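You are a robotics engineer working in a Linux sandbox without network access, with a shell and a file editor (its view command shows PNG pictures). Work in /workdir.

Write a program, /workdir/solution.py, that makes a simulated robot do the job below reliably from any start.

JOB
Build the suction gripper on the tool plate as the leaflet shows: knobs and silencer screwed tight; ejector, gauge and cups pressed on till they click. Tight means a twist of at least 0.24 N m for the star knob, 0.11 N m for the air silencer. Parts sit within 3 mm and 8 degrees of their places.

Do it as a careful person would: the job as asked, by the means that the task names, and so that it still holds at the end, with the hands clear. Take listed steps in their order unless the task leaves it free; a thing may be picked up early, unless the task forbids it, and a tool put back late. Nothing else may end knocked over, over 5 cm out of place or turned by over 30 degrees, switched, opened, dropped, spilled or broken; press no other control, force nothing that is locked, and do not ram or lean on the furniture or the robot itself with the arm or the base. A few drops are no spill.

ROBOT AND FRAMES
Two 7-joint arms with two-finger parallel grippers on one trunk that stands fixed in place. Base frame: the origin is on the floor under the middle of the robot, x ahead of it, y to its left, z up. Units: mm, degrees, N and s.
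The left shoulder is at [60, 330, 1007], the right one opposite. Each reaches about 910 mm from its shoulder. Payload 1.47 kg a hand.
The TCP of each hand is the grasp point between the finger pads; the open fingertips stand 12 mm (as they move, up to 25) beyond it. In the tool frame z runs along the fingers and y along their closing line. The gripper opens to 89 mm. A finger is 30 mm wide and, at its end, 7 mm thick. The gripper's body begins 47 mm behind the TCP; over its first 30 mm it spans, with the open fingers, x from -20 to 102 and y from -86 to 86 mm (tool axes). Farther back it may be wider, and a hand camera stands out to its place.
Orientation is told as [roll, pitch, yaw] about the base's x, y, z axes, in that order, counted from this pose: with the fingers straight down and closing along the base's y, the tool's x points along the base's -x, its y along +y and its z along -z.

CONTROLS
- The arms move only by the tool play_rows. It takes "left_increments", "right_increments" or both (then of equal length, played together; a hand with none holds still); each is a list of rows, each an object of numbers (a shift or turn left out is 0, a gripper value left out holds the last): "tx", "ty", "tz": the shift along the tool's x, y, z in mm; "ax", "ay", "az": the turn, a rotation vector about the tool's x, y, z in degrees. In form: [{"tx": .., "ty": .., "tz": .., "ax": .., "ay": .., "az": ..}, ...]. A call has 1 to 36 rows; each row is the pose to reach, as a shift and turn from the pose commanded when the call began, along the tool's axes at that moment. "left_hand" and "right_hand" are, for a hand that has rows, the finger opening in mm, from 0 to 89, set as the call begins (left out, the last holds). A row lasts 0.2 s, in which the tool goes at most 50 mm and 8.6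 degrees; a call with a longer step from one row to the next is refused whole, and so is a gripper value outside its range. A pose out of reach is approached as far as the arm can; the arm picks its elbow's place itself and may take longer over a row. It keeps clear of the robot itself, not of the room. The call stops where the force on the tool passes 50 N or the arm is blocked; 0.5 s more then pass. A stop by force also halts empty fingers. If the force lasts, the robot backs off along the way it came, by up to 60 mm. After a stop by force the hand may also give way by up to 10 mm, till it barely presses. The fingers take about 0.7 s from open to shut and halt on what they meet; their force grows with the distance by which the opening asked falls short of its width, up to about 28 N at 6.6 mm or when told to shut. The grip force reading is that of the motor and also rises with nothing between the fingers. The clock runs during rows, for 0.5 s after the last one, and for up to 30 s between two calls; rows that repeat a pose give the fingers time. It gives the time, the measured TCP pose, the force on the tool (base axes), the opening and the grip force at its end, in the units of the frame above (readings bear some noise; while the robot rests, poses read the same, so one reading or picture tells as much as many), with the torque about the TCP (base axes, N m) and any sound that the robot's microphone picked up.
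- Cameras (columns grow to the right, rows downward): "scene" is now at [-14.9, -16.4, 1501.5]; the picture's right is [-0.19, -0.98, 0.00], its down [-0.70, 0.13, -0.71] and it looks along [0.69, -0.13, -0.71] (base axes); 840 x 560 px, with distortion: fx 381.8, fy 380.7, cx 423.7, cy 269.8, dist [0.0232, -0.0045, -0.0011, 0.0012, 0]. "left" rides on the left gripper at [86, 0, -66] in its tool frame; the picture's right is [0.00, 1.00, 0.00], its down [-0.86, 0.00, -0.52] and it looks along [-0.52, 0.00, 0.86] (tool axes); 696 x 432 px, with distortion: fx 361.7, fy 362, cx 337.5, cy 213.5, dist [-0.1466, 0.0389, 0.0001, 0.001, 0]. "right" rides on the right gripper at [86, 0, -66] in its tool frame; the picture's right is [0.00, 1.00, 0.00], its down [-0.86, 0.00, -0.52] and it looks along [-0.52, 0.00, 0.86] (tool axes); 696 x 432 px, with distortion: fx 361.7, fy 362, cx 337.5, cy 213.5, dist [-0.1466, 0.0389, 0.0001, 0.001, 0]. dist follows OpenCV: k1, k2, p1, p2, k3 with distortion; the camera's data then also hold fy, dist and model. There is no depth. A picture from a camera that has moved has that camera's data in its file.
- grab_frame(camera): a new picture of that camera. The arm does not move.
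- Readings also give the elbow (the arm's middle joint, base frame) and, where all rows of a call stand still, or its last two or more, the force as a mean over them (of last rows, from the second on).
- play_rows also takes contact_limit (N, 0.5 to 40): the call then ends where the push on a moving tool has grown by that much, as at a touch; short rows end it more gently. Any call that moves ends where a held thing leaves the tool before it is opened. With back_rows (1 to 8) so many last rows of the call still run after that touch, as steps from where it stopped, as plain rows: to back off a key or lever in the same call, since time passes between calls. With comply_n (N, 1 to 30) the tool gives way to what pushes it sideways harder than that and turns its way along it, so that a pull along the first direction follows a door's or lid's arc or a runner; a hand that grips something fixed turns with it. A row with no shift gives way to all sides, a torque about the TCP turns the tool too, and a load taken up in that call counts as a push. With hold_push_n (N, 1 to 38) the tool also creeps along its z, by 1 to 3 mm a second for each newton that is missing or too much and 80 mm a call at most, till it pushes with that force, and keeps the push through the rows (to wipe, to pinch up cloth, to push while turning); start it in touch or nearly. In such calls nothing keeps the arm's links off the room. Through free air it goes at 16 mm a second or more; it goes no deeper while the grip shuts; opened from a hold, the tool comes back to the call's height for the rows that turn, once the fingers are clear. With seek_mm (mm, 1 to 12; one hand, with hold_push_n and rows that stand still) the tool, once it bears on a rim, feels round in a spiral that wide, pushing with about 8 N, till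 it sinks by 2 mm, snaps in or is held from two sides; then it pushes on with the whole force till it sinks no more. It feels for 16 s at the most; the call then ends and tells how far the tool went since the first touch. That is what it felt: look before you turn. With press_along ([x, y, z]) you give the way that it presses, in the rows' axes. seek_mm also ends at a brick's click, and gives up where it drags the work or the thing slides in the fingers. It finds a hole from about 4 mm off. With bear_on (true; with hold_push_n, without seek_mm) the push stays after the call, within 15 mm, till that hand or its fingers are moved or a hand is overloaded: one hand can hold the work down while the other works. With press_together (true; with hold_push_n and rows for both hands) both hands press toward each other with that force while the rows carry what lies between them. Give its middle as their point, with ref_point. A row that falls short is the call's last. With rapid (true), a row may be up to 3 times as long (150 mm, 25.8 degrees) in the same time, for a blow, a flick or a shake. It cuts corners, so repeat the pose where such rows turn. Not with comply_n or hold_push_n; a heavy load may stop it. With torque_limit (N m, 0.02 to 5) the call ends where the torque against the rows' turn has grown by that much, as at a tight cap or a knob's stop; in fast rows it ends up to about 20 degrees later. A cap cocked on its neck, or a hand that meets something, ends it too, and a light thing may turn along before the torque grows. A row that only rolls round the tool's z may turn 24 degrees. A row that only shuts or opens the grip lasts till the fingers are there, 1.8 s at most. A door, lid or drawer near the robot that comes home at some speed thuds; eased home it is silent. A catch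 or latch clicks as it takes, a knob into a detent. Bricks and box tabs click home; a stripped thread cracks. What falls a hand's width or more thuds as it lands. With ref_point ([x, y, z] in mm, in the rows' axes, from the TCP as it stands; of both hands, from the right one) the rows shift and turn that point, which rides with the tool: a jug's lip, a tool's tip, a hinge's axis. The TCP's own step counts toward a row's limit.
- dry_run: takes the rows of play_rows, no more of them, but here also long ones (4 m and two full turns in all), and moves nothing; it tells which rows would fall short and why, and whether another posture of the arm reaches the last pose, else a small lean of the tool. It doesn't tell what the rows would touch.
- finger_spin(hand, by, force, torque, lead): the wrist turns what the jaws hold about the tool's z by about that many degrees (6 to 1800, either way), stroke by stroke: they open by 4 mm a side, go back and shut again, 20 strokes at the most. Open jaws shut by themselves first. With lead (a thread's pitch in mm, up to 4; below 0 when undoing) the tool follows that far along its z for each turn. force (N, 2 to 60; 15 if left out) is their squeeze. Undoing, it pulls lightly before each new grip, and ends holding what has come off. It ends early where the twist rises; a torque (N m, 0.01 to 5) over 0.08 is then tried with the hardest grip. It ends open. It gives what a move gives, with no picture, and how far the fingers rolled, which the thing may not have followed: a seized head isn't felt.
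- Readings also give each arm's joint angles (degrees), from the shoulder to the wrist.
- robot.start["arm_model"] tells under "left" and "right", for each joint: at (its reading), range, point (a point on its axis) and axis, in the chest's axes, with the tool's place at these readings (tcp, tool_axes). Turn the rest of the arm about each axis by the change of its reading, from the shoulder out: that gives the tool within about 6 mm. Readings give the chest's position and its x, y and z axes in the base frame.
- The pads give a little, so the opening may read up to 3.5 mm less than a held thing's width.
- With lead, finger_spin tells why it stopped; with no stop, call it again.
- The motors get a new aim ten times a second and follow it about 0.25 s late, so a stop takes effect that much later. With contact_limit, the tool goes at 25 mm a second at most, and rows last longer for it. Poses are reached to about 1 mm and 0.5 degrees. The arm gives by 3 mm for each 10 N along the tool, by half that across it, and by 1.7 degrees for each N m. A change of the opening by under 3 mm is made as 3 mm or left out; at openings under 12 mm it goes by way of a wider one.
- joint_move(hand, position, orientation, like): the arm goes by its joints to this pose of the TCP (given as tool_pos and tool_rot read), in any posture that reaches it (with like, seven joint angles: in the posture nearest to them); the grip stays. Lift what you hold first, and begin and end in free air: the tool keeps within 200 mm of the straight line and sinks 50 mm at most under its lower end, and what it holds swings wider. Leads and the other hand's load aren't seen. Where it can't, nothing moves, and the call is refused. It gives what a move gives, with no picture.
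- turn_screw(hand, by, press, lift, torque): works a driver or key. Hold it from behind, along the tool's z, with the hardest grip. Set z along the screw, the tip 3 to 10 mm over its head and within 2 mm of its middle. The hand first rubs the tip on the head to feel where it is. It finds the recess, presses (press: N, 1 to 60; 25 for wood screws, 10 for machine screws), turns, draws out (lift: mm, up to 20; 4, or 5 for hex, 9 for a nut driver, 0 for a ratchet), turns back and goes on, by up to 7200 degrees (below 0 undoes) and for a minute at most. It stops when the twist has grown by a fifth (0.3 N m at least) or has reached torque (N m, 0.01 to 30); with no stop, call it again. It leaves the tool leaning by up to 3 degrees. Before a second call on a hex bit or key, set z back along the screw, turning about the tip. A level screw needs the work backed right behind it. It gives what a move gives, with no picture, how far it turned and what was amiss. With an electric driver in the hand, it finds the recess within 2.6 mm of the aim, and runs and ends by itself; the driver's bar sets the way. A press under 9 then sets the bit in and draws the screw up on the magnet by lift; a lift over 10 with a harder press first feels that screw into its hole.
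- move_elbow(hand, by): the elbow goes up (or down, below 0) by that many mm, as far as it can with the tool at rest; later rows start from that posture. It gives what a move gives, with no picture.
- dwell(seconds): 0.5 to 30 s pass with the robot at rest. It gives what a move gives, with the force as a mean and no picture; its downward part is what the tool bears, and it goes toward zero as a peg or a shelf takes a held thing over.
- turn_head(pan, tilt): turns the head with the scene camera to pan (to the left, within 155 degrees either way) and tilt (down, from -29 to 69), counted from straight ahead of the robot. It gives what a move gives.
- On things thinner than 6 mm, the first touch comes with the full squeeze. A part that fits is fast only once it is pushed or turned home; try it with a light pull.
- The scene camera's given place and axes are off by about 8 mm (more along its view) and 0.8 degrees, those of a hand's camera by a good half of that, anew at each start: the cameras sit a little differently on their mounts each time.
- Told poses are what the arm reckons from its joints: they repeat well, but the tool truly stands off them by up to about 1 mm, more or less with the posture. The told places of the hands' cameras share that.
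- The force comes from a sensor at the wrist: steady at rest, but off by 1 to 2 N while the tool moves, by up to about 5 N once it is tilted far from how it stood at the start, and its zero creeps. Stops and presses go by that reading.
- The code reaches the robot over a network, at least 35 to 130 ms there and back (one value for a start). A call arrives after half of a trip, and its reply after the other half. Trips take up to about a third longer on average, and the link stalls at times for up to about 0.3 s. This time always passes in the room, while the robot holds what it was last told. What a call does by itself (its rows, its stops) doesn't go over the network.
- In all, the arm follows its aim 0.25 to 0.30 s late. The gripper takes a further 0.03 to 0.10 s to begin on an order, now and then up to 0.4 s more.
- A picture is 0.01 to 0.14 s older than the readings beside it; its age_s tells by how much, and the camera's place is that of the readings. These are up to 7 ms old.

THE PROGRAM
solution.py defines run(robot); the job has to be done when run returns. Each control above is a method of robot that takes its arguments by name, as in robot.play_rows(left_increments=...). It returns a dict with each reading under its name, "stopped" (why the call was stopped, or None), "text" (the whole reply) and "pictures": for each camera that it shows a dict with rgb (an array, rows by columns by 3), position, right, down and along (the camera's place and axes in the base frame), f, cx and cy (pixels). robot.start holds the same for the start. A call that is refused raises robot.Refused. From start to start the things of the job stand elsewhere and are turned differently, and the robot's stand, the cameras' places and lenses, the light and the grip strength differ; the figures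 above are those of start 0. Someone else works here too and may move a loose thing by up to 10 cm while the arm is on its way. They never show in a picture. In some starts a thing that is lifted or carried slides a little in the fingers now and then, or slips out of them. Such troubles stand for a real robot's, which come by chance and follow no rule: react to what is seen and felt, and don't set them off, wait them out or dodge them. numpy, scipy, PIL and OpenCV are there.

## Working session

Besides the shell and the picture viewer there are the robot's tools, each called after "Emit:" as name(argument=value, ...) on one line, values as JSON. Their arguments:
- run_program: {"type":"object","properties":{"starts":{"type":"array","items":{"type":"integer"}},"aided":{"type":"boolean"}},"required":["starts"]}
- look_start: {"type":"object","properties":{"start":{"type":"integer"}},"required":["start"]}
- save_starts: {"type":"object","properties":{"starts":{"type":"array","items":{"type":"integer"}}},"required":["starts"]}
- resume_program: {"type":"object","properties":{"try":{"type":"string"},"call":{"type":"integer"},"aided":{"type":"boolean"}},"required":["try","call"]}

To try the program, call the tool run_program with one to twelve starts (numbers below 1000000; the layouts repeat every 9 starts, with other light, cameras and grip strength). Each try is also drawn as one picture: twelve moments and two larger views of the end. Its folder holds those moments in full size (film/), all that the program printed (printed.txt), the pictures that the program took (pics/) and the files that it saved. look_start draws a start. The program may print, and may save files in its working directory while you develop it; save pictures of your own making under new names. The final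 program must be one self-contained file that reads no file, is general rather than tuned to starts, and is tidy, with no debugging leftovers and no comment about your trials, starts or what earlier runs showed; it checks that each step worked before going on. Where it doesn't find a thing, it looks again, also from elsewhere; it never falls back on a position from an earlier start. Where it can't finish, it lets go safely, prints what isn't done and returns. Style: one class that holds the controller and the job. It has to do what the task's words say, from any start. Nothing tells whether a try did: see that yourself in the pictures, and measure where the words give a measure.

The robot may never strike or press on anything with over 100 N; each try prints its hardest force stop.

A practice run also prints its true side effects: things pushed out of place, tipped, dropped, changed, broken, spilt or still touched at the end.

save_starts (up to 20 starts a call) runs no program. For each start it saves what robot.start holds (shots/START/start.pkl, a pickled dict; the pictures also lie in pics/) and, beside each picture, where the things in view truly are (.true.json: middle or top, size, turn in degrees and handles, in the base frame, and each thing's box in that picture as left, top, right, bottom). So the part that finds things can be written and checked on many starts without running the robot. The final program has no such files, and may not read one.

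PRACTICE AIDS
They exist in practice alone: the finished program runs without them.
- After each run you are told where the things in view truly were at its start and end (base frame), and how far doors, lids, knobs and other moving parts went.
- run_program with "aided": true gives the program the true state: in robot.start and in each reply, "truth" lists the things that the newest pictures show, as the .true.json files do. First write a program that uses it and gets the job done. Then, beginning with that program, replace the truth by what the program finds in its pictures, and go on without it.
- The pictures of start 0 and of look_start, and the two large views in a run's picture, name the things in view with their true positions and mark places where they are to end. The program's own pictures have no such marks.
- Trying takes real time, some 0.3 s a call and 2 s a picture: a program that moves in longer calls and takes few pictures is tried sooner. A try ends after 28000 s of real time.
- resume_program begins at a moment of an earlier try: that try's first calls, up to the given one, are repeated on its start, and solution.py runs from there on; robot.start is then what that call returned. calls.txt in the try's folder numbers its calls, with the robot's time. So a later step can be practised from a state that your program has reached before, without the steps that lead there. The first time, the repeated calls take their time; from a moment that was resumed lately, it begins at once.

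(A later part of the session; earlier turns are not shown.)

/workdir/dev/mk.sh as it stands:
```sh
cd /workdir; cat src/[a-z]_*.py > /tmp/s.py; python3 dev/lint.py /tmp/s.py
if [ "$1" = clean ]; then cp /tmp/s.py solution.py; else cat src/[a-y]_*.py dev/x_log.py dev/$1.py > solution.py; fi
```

```bash
cd /workdir && cat src/g_join.py src/z_run.py
```

```text
    # ---------------------------------------------------------------- joining

    def rise(self, place, grips):
        """How high the load stands over its place; grips tells its pose in each hand that holds it."""
        return float(np.mean([chain(self.tool(hand), grip)[0][2] for hand, grip in grips.items()]) - place[0][2])

    def lower(self, part, place, grips):
        """Lowers the load till it touches or is a little past its place; returns how high it then stands."""
        shift = -(self.rise(place, grips) + 3) * UP
        step, limit = (0.6, 4.5) if part.name == "silencer" else (3, 6)    # a knock can spring the ejector under it
        self.play({hand: self.line(self.aim[hand], shifted(self.aim[hand], shift), step) for hand in grips},
                  contact_limit=limit)
        return self.rise(place, grips)

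    def engage(self, part, place, grips):
        """Lowers the load, trying again a little aside where it lands on a rim.

        It has found its way when it sinks past the rim, or is guided to the same point from two sides.
        """
        starts, landings, depth = dict(self.aim), [], part.rim - part.entry
        for offset in SEARCH:
            if landings:
                rise = max(5 + self.tool()[0][2] - starts[self.hand][0][2], 0)
                poses = {hand: shifted(starts[hand], offset + rise * UP) for hand in grips}
                self.play({hand: [at_height(self.aim[hand], pose[0][2]), pose, pose] for hand, pose in poses.items()})
            sunk = part.rim - part.seat - self.lower(part, place, grips)
            guided = depth < 6 and any(apart(self.tool(), old) < 0.8 for old in landings)
            if guided or sunk > min(2, 0.45 * depth):
                return
            landings.append(self.tool())
        raise Trouble(f"the {part.name} did not find its way in")

    def slide_home(self, part, place, grips):
        """Lowers a loose-fitting load all the way, wiggling it under a light push wherever it catches."""
        rise = self.rise(place, grips)
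        for attempt in range(1, 7):
            if rise < 1.8:
                return
            starts, moves = dict(self.aim), []
            for phase in np.linspace(0, 6 * np.pi, 31):
                radius, rock = 0.5 + phase * (0.04 + 0.01 * attempt), 0.4 * (attempt - 1)
                swing = 0 if part.round else 0.5 + 0.25 * attempt
                rotation = turn([rock * np.sin(2 * phase / 3), rock * np.sin(phase / 3), swing * np.sin(phase / 3)])
                shift = radius * np.cos(phase), radius * np.sin(phase), -5
                moves.append((place[0] - rotation @ place[0] + shift, rotation))
            self.play({hand: [chain(move, start) for move in moves] + [shifted(start, -5 * UP)] * 2
                       for hand, start in starts.items()})
            before, rise = rise, self.rise(place, grips)
            if before - rise < 1.5:
                self.play({hand: [start] * 2 for hand, start in starts.items()})
                if rise < (part.height - part.low if part.round else 8):
                    return    # it is home, having slid down in the fingers
            else:
                rise = self.lower(part, place, grips)
        raise Trouble(f"the {part.name} did not slide home")

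    def push(self, force, zero):
        """One step toward pushing straight down with a force, and with none sideways."""
        error = self.force() - zero - force * UP
        self.go(shifted(self.here, np.clip(error * (0.15, 0.15, 0.7), -4, 4)), rest=2)
        return self.force()[2] - zero[2]

    def press_home(self, part, place, grips, zero):
        """Presses harder and harder till the load clicks; with no click it has to be home and bear a light pull."""
        force = 5.0
        for _ in range(20):
            if self.clicked or force > 35 or self.rise(place, grips) < -6:
                break
            force = self.push(force + 5, zero)
        for _ in range(10):
            if np.linalg.norm(self.force() - zero) < 2.5:
                break
            self.push(0, zero)
        fast = self.clicked or [self.push(-6, zero) for _ in range(3)][-1] < -4.5
        if not fast or self.rise(place, grips) > 8:
            raise Trouble(f"the {part.name} did not click home")

    def screw_home(self, part, place, unloaded):
        """Turns the held part on its stud, stroke by stroke, till it is tight.

        The twist that the sensor reads drifts as the hand turns; an empty stroke measures by how much.
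        """
        thread, tilt = THREADS[part.name], self.tilts_for(self.hand, part.name, place)[0]
        place = at_height(chain(self.tool(), self.load.grip), place[0][2])
        axis, start = place[0], self.grip_pose(part.name, place, self.first_heading(place), tilt)

        def arc(pose, first, last, rows=10):
            return [about(pose, axis, angle) for angle in np.linspace(first, last, rows + 1)[1:]]

        def idle_twist(goal):
            """Swings the open fingers round the part; returns the twist that the sensor then reads."""
            angle = wrap(heading_of(self.here) - heading_of(start))
            swing = self.line(self.here, about(start, axis, angle)) + arc(start, angle, goal)
            self.play({self.hand: [self.here] * 2 + swing}, part.width + 10)
            return self.twist(axis)

        for _ in range(3):
            self.push(5, unloaded)
            if self.play({self.hand: arc(self.here, 0, -STROKE / 3, 4)}, torque_limit=2 * thread.snug):
                break
        self.load, self.clue, slow, firm = None, axis, 0, 0
        angles = np.linspace(-STROKE, 0, 6)
        drift = np.poly1d(np.polyfit(angles, [idle_twist(angle) for angle in angles], 2) * (1, 1, 0))
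        for _ in range(thread.strokes + 15):
            self.strokes += 1
            zero = idle_twist(0)
            self.set_gap(0)
            if self.gap() < part.width - 4:
                raise Trouble(f"the {part.name} is no longer on its stud")
            if not slow:
                rows = 30 if self.strokes >= thread.strokes - 1 else 10
                if self.play({self.hand: arc(start, 0, -STROKE, rows)}, torque_limit=thread.snug):
                    slow, firm = 2, 0
                continue
            slow -= 1
            for angle in np.arange(thread.step, STROKE, thread.step):
                self.go(about(start, axis, -angle))
                firm += self.twist(axis) - zero - drift(-angle) >= thread.firm
                if firm >= 4:
                    if self.strokes < 0.7 * thread.strokes:
                        raise Trouble(f"the {part.name} jammed before it was home")
                    return
        raise Trouble(f"the {part.name} did not come tight")

    def regain(self, part, place):
        """Takes hold of a part that sits loose at its place; returns that place, or None if it isn't there."""
        self.use("left" if self.tilts_for("left", part.name, place) and place[0][1] > self.plate[0][1] - 60
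                 else "right")
        tilt = self.tilts_for(self.hand, part.name, place)[0]
        grip = chain(inverse(self.grip_pose(part.name, place, 0 if part.round else yaw_of(place), tilt)), place)
        place = self.plan_place(part.name, grip, place)
        pose = shifted(place, (part.entry - part.seat) * UP)
        self.travel(shifted(chain(pose, inverse(grip)), 45 * UP), gap=part.width + PLAY + 4)
        if not self.grasp(part.name, pose, part.width, UP, True):
            return None
        self.load.home = None
        return place

    def put_on(self, name, spot):
        """Fetches a part and fixes it at a spot on the plate."""
        part, place, self.clicked = PARTS[name], chain(self.plate, spot), False
        lost_there = self.missing()[name] and self.clue is not None and apart(upright(self.clue), place) < 40
        place = self.regain(part, place) if lost_there else None
        zero = self.force()
        if place is None:
            self.fetch(name, chain(self.plate, spot))
            place = self.bring(chain(self.plate, spot))
            zero, self.clicked, self.strokes = self.force(), False, 0
            self.engage(part, place, {self.hand: self.load.grip})
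        if name in THREADS:
            self.screw_home(part, place, zero)
        elif part.entry > part.seat:
            self.press_home(part, place, {self.hand: self.load.grip}, zero)
        else:
            self.slide_home(part, place, {self.hand: self.load.grip})
        self.fitted.append((name, spot))
        self.let_go()

    def press_again(self):
        """Presses the push fit home again that is nearest to where one was heard to spring open."""
        name, place = min((fit for fit in self.assembly() if fit[0] in ("ejector", "gauge", "cup")),
                          key=lambda fit: apart(fit[1], self.sprung))
        self.sprung, self.clicked = None, False
        place = self.regain(PARTS[name], place)
        if place is None:
            raise Impasse(f"the {name} has sprung off")
        self.press_home(PARTS[name], place, {self.hand: self.load.grip}, self.force())
        self.let_go()

    def pass_over(self, start, goal):
        """Takes the arm by its rods with both hands, lifts it and sets it on a set of pins."""
        grips = {}
        try:
            for hand, side in SIDE.items():
                self.hand = hand
                arm = chain(self.plate, start)
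                rod = max((chain(arm, upright([x, 0, 30])) for x in (-ROD_X, ROD_X)), key=lambda rod: side * rod[0][1])
                rotation = lean(-25 * side, 30)
                offset = -turn(-25 * side * UP) @ [4, 0, 0] - rotation @ [-15, 0, fingertip(8)]
                self.travel((rod[0] + offset + 55 * UP, rotation), gap=30)
                self.settle((self.measure(self.look(), rod)[0] + offset, rotation))
                grips[hand] = chain(inverse(self.tool()), arm)
            self.play({hand: [self.aim[hand]] * 2 for hand in SIDE}, 0)
            for pose in (at_height(start, 47), at_height(goal, 47), at_height(goal, STUD_TOP + 6)):
                ends = {hand: chain(chain(self.plates[hand], pose), inverse(grips[hand])) for hand in SIDE}
                if min(self.gap(hand) for hand in SIDE) < 4 or self.play(
                        {hand: self.line(self.aim[hand], end, 12) + [end] * 2 for hand, end in ends.items()}):
                    raise Trouble("the arm was not held by both hands")
            self.engage(PARTS["arm"], chain(self.plate, goal), grips)
            self.fitted[-1] = ("arm", goal)
            self.slide_home(PARTS["arm"], chain(self.plate, goal), grips)
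        finally:
            self.play({hand: [self.aim[hand]] * 2 for hand in SIDE}, 30)
            self.play({hand: self.line(self.aim[hand], shifted(self.aim[hand], 90 * UP)) for hand in SIDE})
            self.use("left")

    def put_arm(self, spot):
        """One hand puts an arm on the near pins; both hands take it on to the far ones, or seat it if it hangs."""
        if len(self.fitted) == self.done:
            self.put_on("arm", STEPS[2][1])
        for _ in range(3):
            pose = self.locate_arm()
            if pose is spot:
                return
            self.pass_over(pose, spot)
        raise Trouble("the arm is not seated")

    # ---------------------------------------------------------------- the job

    def prepare(self):
        """Measures the plate with both cameras, which then agree on its height, and looks over the bench."""
        sightings, misfits = {}, {}
        for self.hand in SIDE:
            self.swing_to_rest()
        for hand in ("left", "right"):
            self.use(hand)
            sightings[hand], misfits[hand] = self.find_plate()
        height = np.average([self.plates[hand][0][2] for hand in SIDE], weights=[misfits[hand] ** -2 for hand in SIDE])
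        for hand in ("right", "left"):
            self.use(hand)
            self.calibrate(sightings[hand], height)
            for lookout in NEAR_LOOKOUTS:
                self.survey(lookout)

    def recover(self):
        """Gets the hand free after a step has gone wrong; a part that comes away with it goes back where it was."""
        if self.load and self.load.home and not self.feel(15 * UP, limit=8):
            try:
                self.set_down(self.load.home, self.load.way)
            except Trouble as trouble:
                print(f"Trouble: {trouble}.")
                self.put_down(UP, self.here[0][2] - self.bench)
        else:
            self.let_go()

    def do_step(self, name, spot):
        begun = False
        for attempt in range(8):
            try:
                if attempt:
                    self.recover()
                if not begun:
                    self.make_room()
                    begun = True
                if len(self.fitted) == self.done or name == "arm":
                    self.put_arm(spot) if name == "arm" else self.put_on(name, spot)
                return
            except Trouble as trouble:
                print(f"Trouble: {trouble}.")
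                self.tumbled.add(name)
        raise Impasse(f"the {name} could not be put on")

    def build(self):
        for name, spot in STEPS[self.done:]:
            self.do_step(name, spot)
            self.done += 1
            if self.sprung:
                self.press_again()

    def work(self):
        """Does the job, or as much of it as can be done, and leaves both hands clear."""
        try:
            self.prepare()
            self.build()
            print("The suction gripper is built.")
        except (Impasse, Trouble) as trouble:
            left = Counter(name for name, _ in STEPS[self.done:])
            print(f"Stopped: {trouble}. Not put on:", ", ".join(f"{count} x {name}" for name, count in left.items()))
        try:
            if self.done < len(STEPS):
                self.recover()
            self.park()
        except Trouble as trouble:
            print(f"The hand is not back at rest: {trouble}.")


def run(robot):
    GripperBuilder(robot).work()
```

```bash
cd /workdir && sh dev/mk.sh clean && wc -l solution.py && grep -n "open(\|pickle\|truth\|import \|print(" solution.py && awk 'length>120' solution.py | wc -l && python3 -c "import ast;ast.parse(open('solution.py').read())" && sed -n 300,316p solution.py
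```

```text
unused globals ['PIN_TOP', '_', 'lobe', 'skeleton']
1858 solution.py
8:import re
9:from collections import Counter
10:from contextlib import suppress
11:from itertools import product
12:from types import SimpleNamespace
14:import cv2
15:import numpy as np
16:from scipy.ndimage import gaussian_filter, gaussian_filter1d, map_coordinates
17:from scipy.spatial import ConvexHull
18:from scipy.spatial.transform import Rotation
1811:                print(f"Trouble: {trouble}.")
1829:                print(f"Trouble: {trouble}.")
1845:            print("The suction gripper is built.")
1848:            print(f"Stopped: {trouble}. Not put on:", ", ".join(f"{count} x {name}" for name, count in left.items()))
1854:            print(f"The hand is not back at rest: {trouble}.")
0

def hand_boxes(gap):
    """One finger and the hand's body, as boxes (lowest corner, highest corner) in the tool frame."""
    tip, sections = fingertip(gap), ((15, 7, 0, 18), (15, 12, 18, 38), (17, 22, 38, 48), (18, 34, 48, 72))
    finger = [((-wide, gap / 2, tip - back), (wide, gap / 2 + thick, tip - front))
              for wide, thick, front, back in sections]
    body = [((-20, -gap / 2 - 42, -77), (102, gap / 2 + 42, -47)), ((-45, -60, -260), (105, 60, -77))]
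    return np.array(finger + body)


class Thing:
    """A part that lies about."""

    def __init__(self, name, pose):
        self.name, self.pose = name, pose
```

Emit:
run_program(starts=[155,156,157,158,159,160,161,162,163,164,165,166])

```text
start 155: the program ran to its end; ended at 1560 s after 908 calls; force stops 0; side effects: none; picture: runs/056_start155/film.png
truly, at the start (base frame, mm): cup arm middle [671.0, 155.0, 778.0], turned 14.0 degrees; guide bush middle [527.0, -222.0, 748.0], turned 58.0 degrees; coil spring middle [693.0, -228.0, 753.0], turned 82.0 degrees; guide bush middle [694.0, -170.0, 748.0], turned 74.0 degrees; coil spring middle [623.0, -261.0, 753.0], turned 111.0 degrees; cup arm middle [666.0, 237.0, 778.0], turned 2.0 degrees; guide bush middle [571.0, -281.0, 748.0], turned 111.0 degrees; coil spring middle [522.0, -305.0, 753.0], turned 69.0 degrees; guide bush middle [578.0, -389.0, 748.0], turned 58.0 degrees; coil spring middle [752.0, -376.0, 753.0], turned 102.0 degrees; star knob middle [626.0, 320.0, 751.0], turned 74.0 degrees; suction cup middle [591.0, -127.0, 760.0], turned 127.0 degrees; suction cup middle [730.0, -291.0, 760.0], turned 100.0 degrees; star knob middle [542.0, 355.0, 751.0], turned 79.0 degrees; suction cup middle [780.0, -210.0, 760.0], turned 112.0 degrees; suction cup middle [824.0, -326.0, 760.0], turned 72.0 degrees
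truly, at the end (base frame, mm): cup arm middle [780.0, -20.0, 823.0], turned -90.0 degrees; guide bush middle [779.0, 77.0, 814.0], turned 78.0 degrees; coil spring middle [780.0, 77.0, 835.0], turned 103.0 degrees; guide bush middle [641.0, -117.0, 814.0], turned 34.0 degrees; coil spring middle [781.0, -117.0, 835.0], turned 121.0 degrees; cup arm middle [640.0, -20.0, 823.0], turned -90.0 degrees; guide bush middle [639.0, 77.0, 814.0], turned 141.0 degrees; coil spring middle [640.0, 77.0, 835.0], turned 100.0 degrees; guide bush middle [781.0, -117.0, 814.0], turned 90.0 degrees; coil spring middle [641.0, -117.0, 835.0], turned 122.0 degrees; star knob middle [640.0, -20.0, 812.0], turned 47.0 degrees; suction cup middle [640.0, 77.0, 868.0], turned 158.0 degrees; suction cup middle [781.0, -117.0, 868.0], turned 120.0 degrees; star knob middle [780.0, -20.0, 812.0], turned 51.0 degrees; suction cup middle [641.0, -117.0, 868.0], turned 73.0 degrees; suction cup middle [779.0, 77.0, 868.0], turned 102.0 degrees
The suction gripper is built.

start 156: the program ran to its end; ended at 1582 s after 960 calls; force stops 0; side effects: none; picture: runs/056_start156/film.png
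truly, at the start (base frame, mm): cup arm middle [702.0, 125.0, 778.0], turned 12.0 degrees; guide bush middle [535.0, -188.0, 748.0], turned 98.0 degrees; coil spring middle [676.0, -184.0, 753.0], turned 75.0 degrees; guide bush middle [588.0, -189.0, 748.0], turned 64.0 degrees; coil spring middle [532.0, -236.0, 753.0], turned 113.0 degrees; cup arm middle [736.0, 249.0, 778.0], turned 9.0 degrees; guide bush middle [513.0, -282.0, 748.0], turned 71.0 degrees; coil spring middle [564.0, -301.0, 753.0], turned 117.0 degrees; coil spring middle [519.0, -382.0, 753.0], turned 54.0 degrees; star knob middle [544.0, 235.0, 751.0], turned 56.0 degrees; suction cup middle [735.0, -236.0, 760.0], turned 92.0 degrees; suction cup middle [704.0, -334.0, 760.0], turned 87.0 degrees; star knob middle [564.0, 421.0, 751.0], turned 114.0 degrees; suction cup middle [738.0, -155.0, 760.0], turned 64.0 degrees; suction cup middle [787.0, -345.0, 760.0], turned 97.0 degrees; vacuum ejector middle [703.0, 393.0, 759.0], turned -74.0 degrees
truly, at the end (base frame, mm): cup arm middle [780.0, -20.0, 823.0], turned -90.0 degrees; guide bush middle [640.0, -116.0, 814.0], turned 109.0 degrees; coil spring middle [640.0, -116.0, 835.0], turned 55.0 degrees; guide bush middle [640.0, 78.0, 814.0], turned 84.0 degrees; coil spring middle [780.0, 78.0, 835.0], turned 134.0 degrees; cup arm middle [640.0, -19.0, 823.0], turned -90.0 degrees; guide bush middle [780.0, -117.0, 814.0], turned 61.0 degrees; coil spring middle [781.0, -116.0, 835.0], turned 138.0 degrees; guide bush middle [779.0, 77.0, 814.0], turned 108.0 degrees; coil spring middle [640.0, 78.0, 835.0], turned 95.0 degrees; star knob middle [640.0, -20.0, 812.0], turned 48.0 degrees; suction cup middle [640.0, -116.0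, 868.0], turned 103.0 degrees; suction cup middle [779.0, 77.0, 868.0], turned 117.0 degrees; star knob middle [780.0, -20.0, 812.0], turned 80.0 degrees; suction cup middle [639.0, 78.0, 868.0], turned 123.0 degrees; suction cup middle [781.0, -117.0, 868.0], turned 118.0 degrees
The suction gripper is built.

start 157: the program ran to its end; ended at 1510 s after 918 calls; force stops 0; side effects: none; picture: runs/056_start157/film.png
truly, at the start (base frame, mm): cup arm middle [732.0, 144.0, 778.0], turned -4.0 degrees; guide bush middle [625.0, -95.0, 748.0], turned 120.0 degrees; coil spring middle [621.0, -211.0, 753.0], turned 121.0 degrees; guide bush middle [593.0, -146.0, 748.0], turned 100.0 degrees; coil spring middle [555.0, -143.0, 753.0], turned 67.0 degrees; cup arm middle [828.0, 246.0, 778.0], turned 5.0 degrees; guide bush middle [512.0, -328.0, 748.0], turned 95.0 degrees; coil spring middle [648.0, -319.0, 753.0], turned 74.0 degrees; guide bush middle [597.0, -286.0, 748.0], turned 106.0 degrees; coil spring middle [599.0, -353.0, 753.0], turned 64.0 degrees; star knob middle [594.0, 269.0, 751.0], turned 121.0 degrees; suction cup middle [698.0, -154.0, 760.0], turned 94.0 degrees; suction cup middle [697.0, -255.0, 760.0], turned 80.0 degrees; star knob middle [521.0, 332.0, 751.0], turned 87.0 degrees; suction cup middle [786.0, -200.0, 760.0], turned 91.0 degrees; suction cup middle [740.0, -359.0, 760.0], turned 77.0 degrees
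truly, at the end (base frame, mm): cup arm middle [780.0, -20.0, 823.0], turned -90.0 degrees; guide bush middle [780.0, -117.0, 814.0], turned 91.0 degrees; coil spring middle [640.0, 77.0, 835.0], turned 141.0 degrees; guide bush middle [641.0, -117.0, 814.0], turned 121.0 degrees; coil spring middle [780.0, 77.0, 835.0], turned 77.0 degrees; cup arm middle [640.0, -20.0, 823.0], turned -90.0 degrees; guide bush middle [780.0, 77.0, 814.0], turned 125.0 degrees; coil spring middle [781.0, -117.0, 835.0], turned 84.0 degrees; guide bush middle [640.0, 77.0, 814.0], turned 146.0 degrees; coil spring middle [640.0, -117.0, 835.0], turned 75.0 degrees; star knob middle [780.0, -20.0, 812.0], turned 114.0 degrees; suction cup middle [641.0, -117.0, 868.0], turned 44.0 degrees; suction cup middle [780.0, -117.0, 868.0], turned 90.0 degrees; star knob middle [640.0, -20.0, 812.0], turned 32.0 degrees; suction cup middle [639.0, 77.0, 868.0], turned 72.0 degrees; suction cup middle [780.0, 77.0, 868.0], turned 108.0 degrees
The suction gripper is built.

start 158: the program ran to its end; ended at 1593 s after 927 calls; force stops 0; side effects: none; picture: runs/056_start158/film.png
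truly, at the start (base frame, mm): cup arm middle [674.0, 141.0, 778.0], turned 17.0 degrees; guide bush middle [585.0, -191.0, 748.0], turned 103.0 degrees; coil spring middle [563.0, -114.0, 753.0], turned 82.0 degrees; guide bush middle [573.0, -273.0, 748.0], turned 56.0 degrees; coil spring middle [743.0, -263.0, 753.0], turned 54.0 degrees; cup arm middle [681.0, 245.0, 778.0], turned -4.0 degrees; guide bush middle [530.0, -284.0, 748.0], turned 58.0 degrees; coil spring middle [629.0, -267.0, 753.0], turned 100.0 degrees; guide bush middle [571.0, -378.0, 748.0], turned 96.0 degrees; coil spring middle [631.0, -429.0, 753.0], turned 93.0 degrees; star knob middle [544.0, 335.0, 751.0], turned 95.0 degrees; suction cup middle [712.0, -161.0, 760.0], turned 108.0 degrees; suction cup middle [690.0, -347.0, 760.0], turned 93.0 degrees; star knob middle [576.0, 396.0, 751.0], turned 74.0 degrees; suction cup middle [817.0, -121.0, 760.0], turned 107.0 degrees; suction cup middle [765.0, -359.0, 760.0], turned 61.0 degrees
truly, at the end (base frame, mm): cup arm middle [780.0, -20.0, 823.0], turned -90.0 degrees; guide bush middle [640.0, -117.0, 814.0], turned 113.0 degrees; coil spring middle [780.0, -117.0, 835.0], turned 82.0 degrees; guide bush middle [781.0, 77.0, 814.0], turned 76.0 degrees; coil spring middle [640.0, -117.0, 835.0], turned 64.0 degrees; cup arm middle [640.0, -20.0, 823.0], turned -90.0 degrees; guide bush middle [780.0, -117.0, 814.0], turned 68.0 degrees; coil spring middle [640.0, 78.0, 835.0], turned 109.0 degrees; guide bush middle [640.0, 78.0, 814.0], turned 146.0 degrees; coil spring middle [780.0, 78.0, 835.0], turned 124.0 degrees; star knob middle [780.0, -20.0, 812.0], turned 84.0 degrees; suction cup middle [640.0, -117.0,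 868.0], turned 69.0 degrees; suction cup middle [780.0, 77.0, 868.0], turned 122.0 degrees; star knob middle [640.0, -20.0, 812.0], turned 46.0 degrees; suction cup middle [780.0, -117.0, 868.0], turned 97.0 degrees; suction cup middle [640.0, 77.0, 868.0], turned 97.0 degrees
The suction gripper is built.

start 159: the program ran to its end; ended at 1575 s after 932 calls; force stops 0; side effects: none; picture: runs/056_start159/film.png
truly, at the start (base frame, mm): cup arm middle [638.0, 132.0, 778.0], turned -10.0 degrees; guide bush middle [599.0, -77.0, 748.0], turned 63.0 degrees; coil spring middle [531.0, -65.0, 753.0], turned 50.0 degrees; guide bush middle [653.0, -142.0, 748.0], turned 79.0 degrees; coil spring middle [549.0, -166.0, 753.0], turned 88.0 degrees; cup arm middle [731.0, 219.0, 778.0], turned 1.0 degrees; guide bush middle [584.0, -204.0, 748.0], turned 116.0 degrees; coil spring middle [702.0, -203.0, 753.0], turned 84.0 degrees; guide bush middle [539.0, -372.0, 748.0], turned 72.0 degrees; coil spring middle [555.0, -278.0, 753.0], turned 118.0 degrees; star knob middle [533.0, 295.0, 751.0], turned 118.0 degrees; suction cup middle [714.0, -147.0, 760.0], turned 103.0 degrees; suction cup middle [701.0, -258.0, 760.0], turned 90.0 degrees; star knob middle [717.0, 285.0, 751.0], turned 77.0 degrees; suction cup middle [804.0, -240.0, 760.0], turned 107.0 degrees; suction cup middle [743.0, -343.0, 760.0], turned 70.0 degrees
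truly, at the end (base frame, mm): cup arm middle [780.0, -20.0, 823.0], turned -90.0 degrees; guide bush middle [640.0, 77.0, 814.0], turned 103.0 degrees; coil spring middle [781.0, 77.0, 835.0], turned 39.0 degrees; guide bush middle [640.0, -117.0, 814.0], turned -1.0 degrees; coil spring middle [780.0, -116.0, 835.0], turned 89.0 degrees; cup arm middle [640.0, -20.0, 823.0], turned -90.0 degrees; guide bush middle [780.0, -117.0, 814.0], turned 105.0 degrees; coil spring middle [640.0, -117.0, 835.0], turned 114.0 degrees; guide bush middle [780.0, 78.0, 814.0], turned 112.0 degrees; coil spring middle [640.0, 77.0, 835.0], turned 137.0 degrees; star knob middle [640.0, -20.0, 812.0], turned 98.0 degrees; suction cup middle [780.0, 77.0, 868.0], turned 123.0 degrees; suction cup middle [640.0, 77.0, 868.0], turned 119.0 degrees; star knob middle [780.0, -20.0, 812.0], turned 54.0 degrees; suction cup middle [780.0, -117.0, 868.0], turned 118.0 degrees; suction cup middle [640.0, -117.0, 868.0], turned 90.0 degrees
The suction gripper is built.

start 160: the program ran to its end; ended at 1736 s after 1040 calls; force stops 0; side effects: none; picture: runs/056_start160/film.png
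truly, at the start (base frame, mm): cup arm middle [719.0, 122.0, 778.0], turned 18.0 degrees; guide bush middle [638.0, -168.0, 748.0], turned 74.0 degrees; coil spring middle [725.0, -136.0, 753.0], turned 92.0 degrees; guide bush middle [570.0, -157.0, 748.0], turned 74.0 degrees; coil spring middle [602.0, -255.0, 753.0], turned 76.0 degrees; cup arm middle [696.0, 241.0, 778.0], turned 2.0 degrees; guide bush middle [525.0, -281.0, 748.0], turned 100.0 degrees; coil spring middle [575.0, -205.0, 753.0], turned 118.0 degrees; guide bush middle [561.0, -352.0, 748.0], turned 80.0 degrees; coil spring middle [568.0, -310.0, 753.0], turned 59.0 degrees; star knob middle [598.0, 329.0, 751.0], turned 74.0 degrees; suction cup middle [705.0, -203.0, 760.0], turned 91.0 degrees; suction cup middle [687.0, -273.0, 760.0], turned 80.0 degrees; star knob middle [584.0, 390.0, 751.0], turned 106.0 degrees; suction cup middle [773.0, -221.0, 760.0], turned 92.0 degrees; suction cup middle [701.0, -368.0, 760.0], turned 116.0 degrees
truly, at the end (base frame, mm): cup arm middle [780.0, -20.0, 823.0], turned -90.0 degrees; guide bush middle [641.0, -117.0, 814.0], turned 53.0 degrees; coil spring middle [641.0, -117.0, 835.0], turned 52.0 degrees; guide bush middle [640.0, 77.0, 814.0], turned 66.0 degrees; coil spring middle [781.0, -117.0, 835.0], turned 76.0 degrees; cup arm middle [640.0, -20.0, 823.0], turned -90.0 degrees; guide bush middle [781.0, 77.0, 814.0], turned 119.0 degrees; coil spring middle [640.0, 77.0, 835.0], turned 137.0 degrees; guide bush middle [781.0, -117.0, 814.0], turned 90.0 degrees; coil spring middle [780.0, 76.0, 835.0], turned 88.0 degrees; star knob middle [640.0, -20.0, 812.0], turned 47.0 degrees; suction cup middle [640.0, -117.0, 868.0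], turned 92.0 degrees; suction cup middle [640.0, 77.0, 868.0], turned 109.0 degrees; star knob middle [780.0, -20.0, 812.0], turned 84.0 degrees; suction cup middle [780.0, -117.0, 868.0], turned 101.0 degrees; suction cup middle [780.0, 77.0, 868.0], turned 146.0 degrees
The suction gripper is built.

start 161: the program ran to its end; ended at 1594 s after 950 calls; force stops 0; side effects: none; picture: runs/056_start161/film.png
truly, at the start (base frame, mm): cup arm middle [686.0, 136.0, 778.0], turned 16.0 degrees; guide bush middle [543.0, -136.0, 748.0], turned 80.0 degrees; coil spring middle [643.0, -145.0, 753.0], turned 80.0 degrees; guide bush middle [558.0, -273.0, 748.0], turned 108.0 degrees; coil spring middle [522.0, -223.0, 753.0], turned 57.0 degrees; cup arm middle [701.0, 242.0, 778.0], turned 2.0 degrees; guide bush middle [520.0, -269.0, 748.0], turned 82.0 degrees; coil spring middle [647.0, -327.0, 753.0], turned 86.0 degrees; guide bush middle [686.0, -364.0, 748.0], turned 101.0 degrees; coil spring middle [564.0, -337.0, 753.0], turned 75.0 degrees; star knob middle [525.0, 258.0, 751.0], turned 69.0 degrees; suction cup middle [744.0, -144.0, 760.0], turned 82.0 degrees; suction cup middle [584.0, -196.0, 760.0], turned 78.0 degrees; star knob middle [580.0, 396.0, 751.0], turned 84.0 degrees; suction cup middle [690.0, -252.0, 760.0], turned 108.0 degrees; suction cup middle [785.0, -309.0, 760.0], turned 56.0 degrees
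truly, at the end (base frame, mm): cup arm middle [780.0, -20.0, 823.0], turned -90.0 degrees; guide bush middle [781.0, 77.0, 814.0], turned 89.0 degrees; coil spring middle [639.0, -117.0, 835.0], turned 31.0 degrees; guide bush middle [780.0, -117.0, 814.0], turned 118.0 degrees; coil spring middle [640.0, 77.0, 835.0], turned 66.0 degrees; cup arm middle [640.0, -20.0, 823.0], turned -90.0 degrees; guide bush middle [640.0, 77.0, 814.0], turned 113.0 degrees; coil spring middle [781.0, 78.0, 835.0], turned 115.0 degrees; guide bush middle [639.0, -117.0, 814.0], turned 141.0 degrees; coil spring middle [779.0, -117.0, 835.0], turned 84.0 degrees; star knob middle [640.0, -20.0, 812.0], turned 47.0 degrees; suction cup middle [641.0, 77.0, 868.0], turned 112.0 degrees; suction cup middle [639.0, -117.0, 868.0], turned 88.0 degrees; star knob middle [780.0, -20.0, 812.0], turned 60.0 degrees; suction cup middle [779.0, -117.0, 868.0], turned 119.0 degrees; suction cup middle [781.0, 77.0, 868.0], turned 86.0 degrees
The suction gripper is built.

start 162: the program ran to its end; ended at 1545 s after 924 calls; force stops 0; side effects: none; picture: runs/056_start162/film.png
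truly, at the start (base frame, mm): cup arm middle [673.0, 124.0, 778.0], turned 30.0 degrees; guide bush middle [611.0, -167.0, 748.0], turned 86.0 degrees; coil spring middle [611.0, -103.0, 753.0], turned 106.0 degrees; guide bush middle [550.0, -178.0, 748.0], turned 103.0 degrees; coil spring middle [530.0, -226.0, 753.0], turned 95.0 degrees; cup arm middle [750.0, 246.0, 778.0], turned -3.0 degrees; guide bush middle [530.0, -300.0, 748.0], turned 67.0 degrees; coil spring middle [656.0, -265.0, 753.0], turned 64.0 degrees; guide bush middle [550.0, -356.0, 748.0], turned 119.0 degrees; coil spring middle [749.0, -297.0, 753.0], turned 80.0 degrees; star knob middle [532.0, 306.0, 751.0], turned 61.0 degrees; suction cup middle [739.0, -249.0, 760.0], turned 88.0 degrees; suction cup middle [587.0, -254.0, 760.0], turned 85.0 degrees; star knob middle [544.0, 389.0, 751.0], turned 120.0 degrees; suction cup middle [700.0, -155.0, 760.0], turned 114.0 degrees; suction cup middle [719.0, -365.0, 760.0], turned 117.0 degrees
truly, at the end (base frame, mm): cup arm middle [780.0, -20.0, 823.0], turned -90.0 degrees; guide bush middle [641.0, -117.0, 814.0], turned 57.0 degrees; coil spring middle [640.0, -116.0, 835.0], turned 96.0 degrees; guide bush middle [640.0, 77.0, 814.0], turned 152.0 degrees; coil spring middle [781.0, 78.0, 835.0], turned 125.0 degrees; cup arm middle [640.0, -20.0, 823.0], turned -90.0 degrees; guide bush middle [780.0, -116.0, 814.0], turned 87.0 degrees; coil spring middle [780.0, -116.0, 835.0], turned 74.0 degrees; guide bush middle [781.0, 78.0, 814.0], turned 149.0 degrees; coil spring middle [640.0, 78.0, 835.0], turned 30.0 degrees; star knob middle [640.0, -20.0, 812.0], turned 23.0 degrees; suction cup middle [639.0, 77.0, 868.0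], turned 118.0 degrees; suction cup middle [780.0, 77.0, 868.0], turned 106.0 degrees; star knob middle [780.0, -20.0, 812.0], turned 77.0 degrees; suction cup middle [640.0, -117.0, 868.0], turned 63.0 degrees; suction cup middle [780.0, -117.0, 868.0], turned 138.0 degrees
The suction gripper is built.

start 163: the program ran to its end; ended at 726 s after 516 calls; force stops 0; side effects: none; picture: runs/056_start163/film.png
truly, at the start (base frame, mm): cup arm middle [674.0, 128.0, 778.0], turned -29.0 degrees; guide bush middle [638.0, -148.0, 748.0], turned 60.0 degrees; coil spring middle [638.0, -204.0, 753.0], turned 57.0 degrees; guide bush middle [525.0, -155.0, 748.0], turned 55.0 degrees; coil spring middle [629.0, -289.0, 753.0], turned 124.0 degrees; cup arm middle [791.0, 247.0, 778.0], turned -3.0 degrees; guide bush middle [555.0, -217.0, 748.0], turned 66.0 degrees; coil spring middle [582.0, -286.0, 753.0], turned 59.0 degrees; guide bush middle [672.0, -406.0, 748.0], turned 111.0 degrees; coil spring middle [649.0, -334.0, 753.0], turned 53.0 degrees; star knob middle [578.0, 243.0, 751.0], turned 89.0 degrees; suction cup middle [717.0, -162.0, 760.0], turned 63.0 degrees; suction cup middle [735.0, -250.0, 760.0], turned 101.0 degrees; star knob middle [568.0, 319.0, 751.0], turned 109.0 degrees; suction cup middle [800.0, -220.0, 760.0], turned 90.0 degrees; suction cup middle [734.0, -356.0, 760.0], turned 100.0 degrees
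truly, at the end (base frame, mm): cup arm middle [780.0, -20.0, 823.0], turned -90.0 degrees; guide bush middle [638.0, -148.0, 748.0], turned 60.0 degrees; coil spring middle [638.0, -204.0, 753.0], turned 57.0 degrees; guide bush middle [525.0, -155.0, 748.0], turned 55.0 degrees; coil spring middle [629.0, -289.0, 753.0], turned 124.0 degrees; cup arm middle [640.0, -20.0, 823.0], turned -90.0 degrees; guide bush middle [555.0, -217.0, 748.0], turned 66.0 degrees; coil spring middle [582.0, -286.0, 753.0], turned 59.0 degrees; guide bush middle [672.0, -406.0, 748.0], turned 111.0 degrees; coil spring middle [649.0, -334.0, 753.0], turned 53.0 degrees; star knob middle [591.0, 240.0, 751.0], turned 90.0 degrees; suction cup middle [717.0, -162.0, 760.0], turned 63.0 degrees; suction cup middle [735.0, -250.0, 760.0], turned 101.0 degrees; star knob middle [568.0, 319.0, 751.0], turned 109.0 degrees; suction cup middle [800.0, -220.0, 760.0], turned 90.0 degrees; suction cup middle [734.0, -356.0, 760.0], turned 100.0 degrees
Trouble: a part slipped out of the fingers.
Trouble: no route was found.
Trouble: no route was found.
Trouble: no route was found.
Trouble: no route was found.
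Trouble: no route was found.
Trouble: no route was found.
Trouble: no route was found.
Trouble: no route was found.
Stopped: the knob could not be put on. Not put on: 2 x knob, 1 x silencer, 1 x gauge, 4 x bush, 4 x spring, 4 x cup

start 164: the program ran to its end; ended at 1525 s after 905 calls; force stops 0; side effects: none; picture: runs/056_start164/film.png
truly, at the start (base frame, mm): cup arm middle [671.0, 156.0, 778.0], turned 14.0 degrees; guide bush middle [527.0, -222.0, 748.0], turned 58.0 degrees; coil spring middle [693.0, -228.0, 753.0], turned 82.0 degrees; guide bush middle [694.0, -169.0, 748.0], turned 74.0 degrees; coil spring middle [623.0, -261.0, 753.0], turned 111.0 degrees; cup arm middle [666.0, 237.0, 778.0], turned 2.0 degrees; guide bush middle [571.0, -281.0, 748.0], turned 111.0 degrees; coil spring middle [522.0, -304.0, 753.0], turned 69.0 degrees; guide bush middle [578.0, -388.0, 748.0], turned 58.0 degrees; coil spring middle [753.0, -376.0, 753.0], turned 102.0 degrees; star knob middle [626.0, 320.0, 751.0], turned 74.0 degrees; suction cup middle [591.0, -127.0, 760.0], turned 127.0 degrees; suction cup middle [730.0, -290.0, 760.0], turned 100.0 degrees; star knob middle [542.0, 355.0, 751.0], turned 79.0 degrees; suction cup middle [780.0, -210.0, 760.0], turned 112.0 degrees; suction cup middle [824.0, -325.0, 760.0], turned 72.0 degrees
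truly, at the end (base frame, mm): cup arm middle [780.0, -20.0, 823.0], turned -90.0 degrees; guide bush middle [780.0, 77.0, 814.0], turned 77.0 degrees; coil spring middle [780.0, 78.0, 835.0], turned 102.0 degrees; guide bush middle [640.0, -117.0, 814.0], turned 34.0 degrees; coil spring middle [780.0, -116.0, 835.0], turned 121.0 degrees; cup arm middle [640.0, -20.0, 823.0], turned -90.0 degrees; guide bush middle [640.0, 77.0, 814.0], turned 142.0 degrees; coil spring middle [639.0, 78.0, 835.0], turned 100.0 degrees; guide bush middle [780.0, -117.0, 814.0], turned 69.0 degrees; coil spring middle [640.0, -116.0, 835.0], turned 123.0 degrees; star knob middle [640.0, -20.0, 812.0], turned 47.0 degrees; suction cup middle [640.0, 77.0, 868.0], turned 157.0 degrees; suction cup middle [780.0, -117.0, 868.0], turned 120.0 degrees; star knob middle [780.0, -20.0, 812.0], turned 54.0 degrees; suction cup middle [640.0, -117.0, 868.0], turned 73.0 degrees; suction cup middle [780.0, 77.0, 868.0], turned 104.0 degrees
The suction gripper is built.

start 165: the program ran to its end; ended at 1652 s after 941 calls; force stops 0; side effects: none; picture: runs/056_start165/film.png
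truly, at the start (base frame, mm): cup arm middle [702.0, 125.0, 778.0], turned 12.0 degrees; guide bush middle [535.0, -188.0, 748.0], turned 98.0 degrees; coil spring middle [676.0, -184.0, 753.0], turned 75.0 degrees; guide bush middle [588.0, -189.0, 748.0], turned 64.0 degrees; coil spring middle [532.0, -236.0, 753.0], turned 113.0 degrees; cup arm middle [736.0, 249.0, 778.0], turned 9.0 degrees; guide bush middle [513.0, -282.0, 748.0], turned 71.0 degrees; coil spring middle [564.0, -301.0, 753.0], turned 117.0 degrees; guide bush middle [678.0, -453.0, 748.0], turned 68.0 degrees; coil spring middle [519.0, -382.0, 753.0], turned 54.0 degrees; star knob middle [544.0, 235.0, 751.0], turned 56.0 degrees; suction cup middle [735.0, -236.0, 760.0], turned 92.0 degrees; suction cup middle [704.0, -334.0, 760.0], turned 87.0 degrees; star knob middle [564.0, 421.0, 751.0], turned 114.0 degrees; suction cup middle [738.0, -155.0, 760.0], turned 64.0 degrees; suction cup middle [787.0, -345.0, 760.0], turned 97.0 degrees
truly, at the end (base frame, mm): cup arm middle [780.0, -20.0, 823.0], turned -90.0 degrees; guide bush middle [640.0, -117.0, 814.0], turned 109.0 degrees; coil spring middle [641.0, -117.0, 835.0], turned 55.0 degrees; guide bush middle [640.0, 77.0, 814.0], turned 94.0 degrees; coil spring middle [780.0, 78.0, 835.0], turned 134.0 degrees; cup arm middle [640.0, -20.0, 823.0], turned -90.0 degrees; guide bush middle [780.0, -117.0, 814.0], turned 81.0 degrees; coil spring middle [780.0, -116.0, 835.0], turned 127.0 degrees; guide bush middle [780.0, 78.0, 814.0], turned 107.0 degrees; coil spring middle [640.0, 78.0, 835.0], turned 95.0 degrees; star knob middle [640.0, -20.0, 812.0], turned 46.0 degrees; suction cup middle [640.0, -117.0, 868.0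], turned 102.0 degrees; suction cup middle [780.0, 77.0, 868.0], turned 117.0 degrees; star knob middle [780.0, -20.0, 812.0], turned 79.0 degrees; suction cup middle [640.0, 77.0, 868.0], turned 124.0 degrees; suction cup middle [780.0, -117.0, 868.0], turned 118.0 degrees
The suction gripper is built.

start 166: the program ran to its end; ended at 1571 s after 932 calls; force stops 0; side effects: none; picture: runs/056_start166/film.png
truly, at the start (base frame, mm): cup arm middle [732.0, 144.0, 778.0], turned -4.0 degrees; guide bush middle [625.0, -95.0, 748.0], turned 120.0 degrees; coil spring middle [621.0, -211.0, 753.0], turned 121.0 degrees; guide bush middle [593.0, -146.0, 748.0], turned 100.0 degrees; coil spring middle [555.0, -143.0, 753.0], turned 67.0 degrees; cup arm middle [828.0, 246.0, 778.0], turned 5.0 degrees; guide bush middle [512.0, -328.0, 748.0], turned 95.0 degrees; coil spring middle [648.0, -319.0, 753.0], turned 74.0 degrees; guide bush middle [597.0, -286.0, 748.0], turned 106.0 degrees; coil spring middle [599.0, -353.0, 753.0], turned 64.0 degrees; star knob middle [594.0, 269.0, 751.0], turned 121.0 degrees; suction cup middle [698.0, -154.0, 760.0], turned 94.0 degrees; suction cup middle [697.0, -255.0, 760.0], turned 80.0 degrees; star knob middle [521.0, 332.0, 751.0], turned 87.0 degrees; suction cup middle [786.0, -200.0, 760.0], turned 91.0 degrees; suction cup middle [740.0, -359.0, 760.0], turned 77.0 degrees
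truly, at the end (base frame, mm): cup arm middle [780.0, -20.0, 823.0], turned -90.0 degrees; guide bush middle [780.0, -117.0, 814.0], turned 100.0 degrees; coil spring middle [554.0, -459.0, 753.0], turned 101.0 degrees; guide bush middle [538.0, -450.0, 749.0], turned 150.0 degrees; coil spring middle [555.0, -143.0, 753.0], turned 67.0 degrees; cup arm middle [640.0, -20.0, 823.0], turned -90.0 degrees; guide bush middle [781.0, 77.0, 814.0], turned 125.0 degrees; coil spring middle [648.0, -319.0, 753.0], turned 74.0 degrees; guide bush middle [640.0, 77.0, 814.0], turned 166.0 degrees; coil spring middle [599.0, -353.0, 753.0], turned 64.0 degrees; star knob middle [780.0, -20.0, 812.0], turned 104.0 degrees; suction cup middle [538.0, -230.0, 760.0], turned 74.0 degrees; suction cup middle [697.0, -255.0, 760.0], turned 80.0 degrees; star knob middle [640.0, -20.0, 812.0], turned 46.0 degrees; suction cup middle [786.0, -200.0, 760.0], turned 91.0 degrees; suction cup middle [740.0, -359.0, 760.0], turned 77.0 degrees
Trouble: a part slipped out of the fingers.
Stopped: no bush was found that could be picked up. Not put on: 1 x bush, 4 x spring, 4 x cup
```

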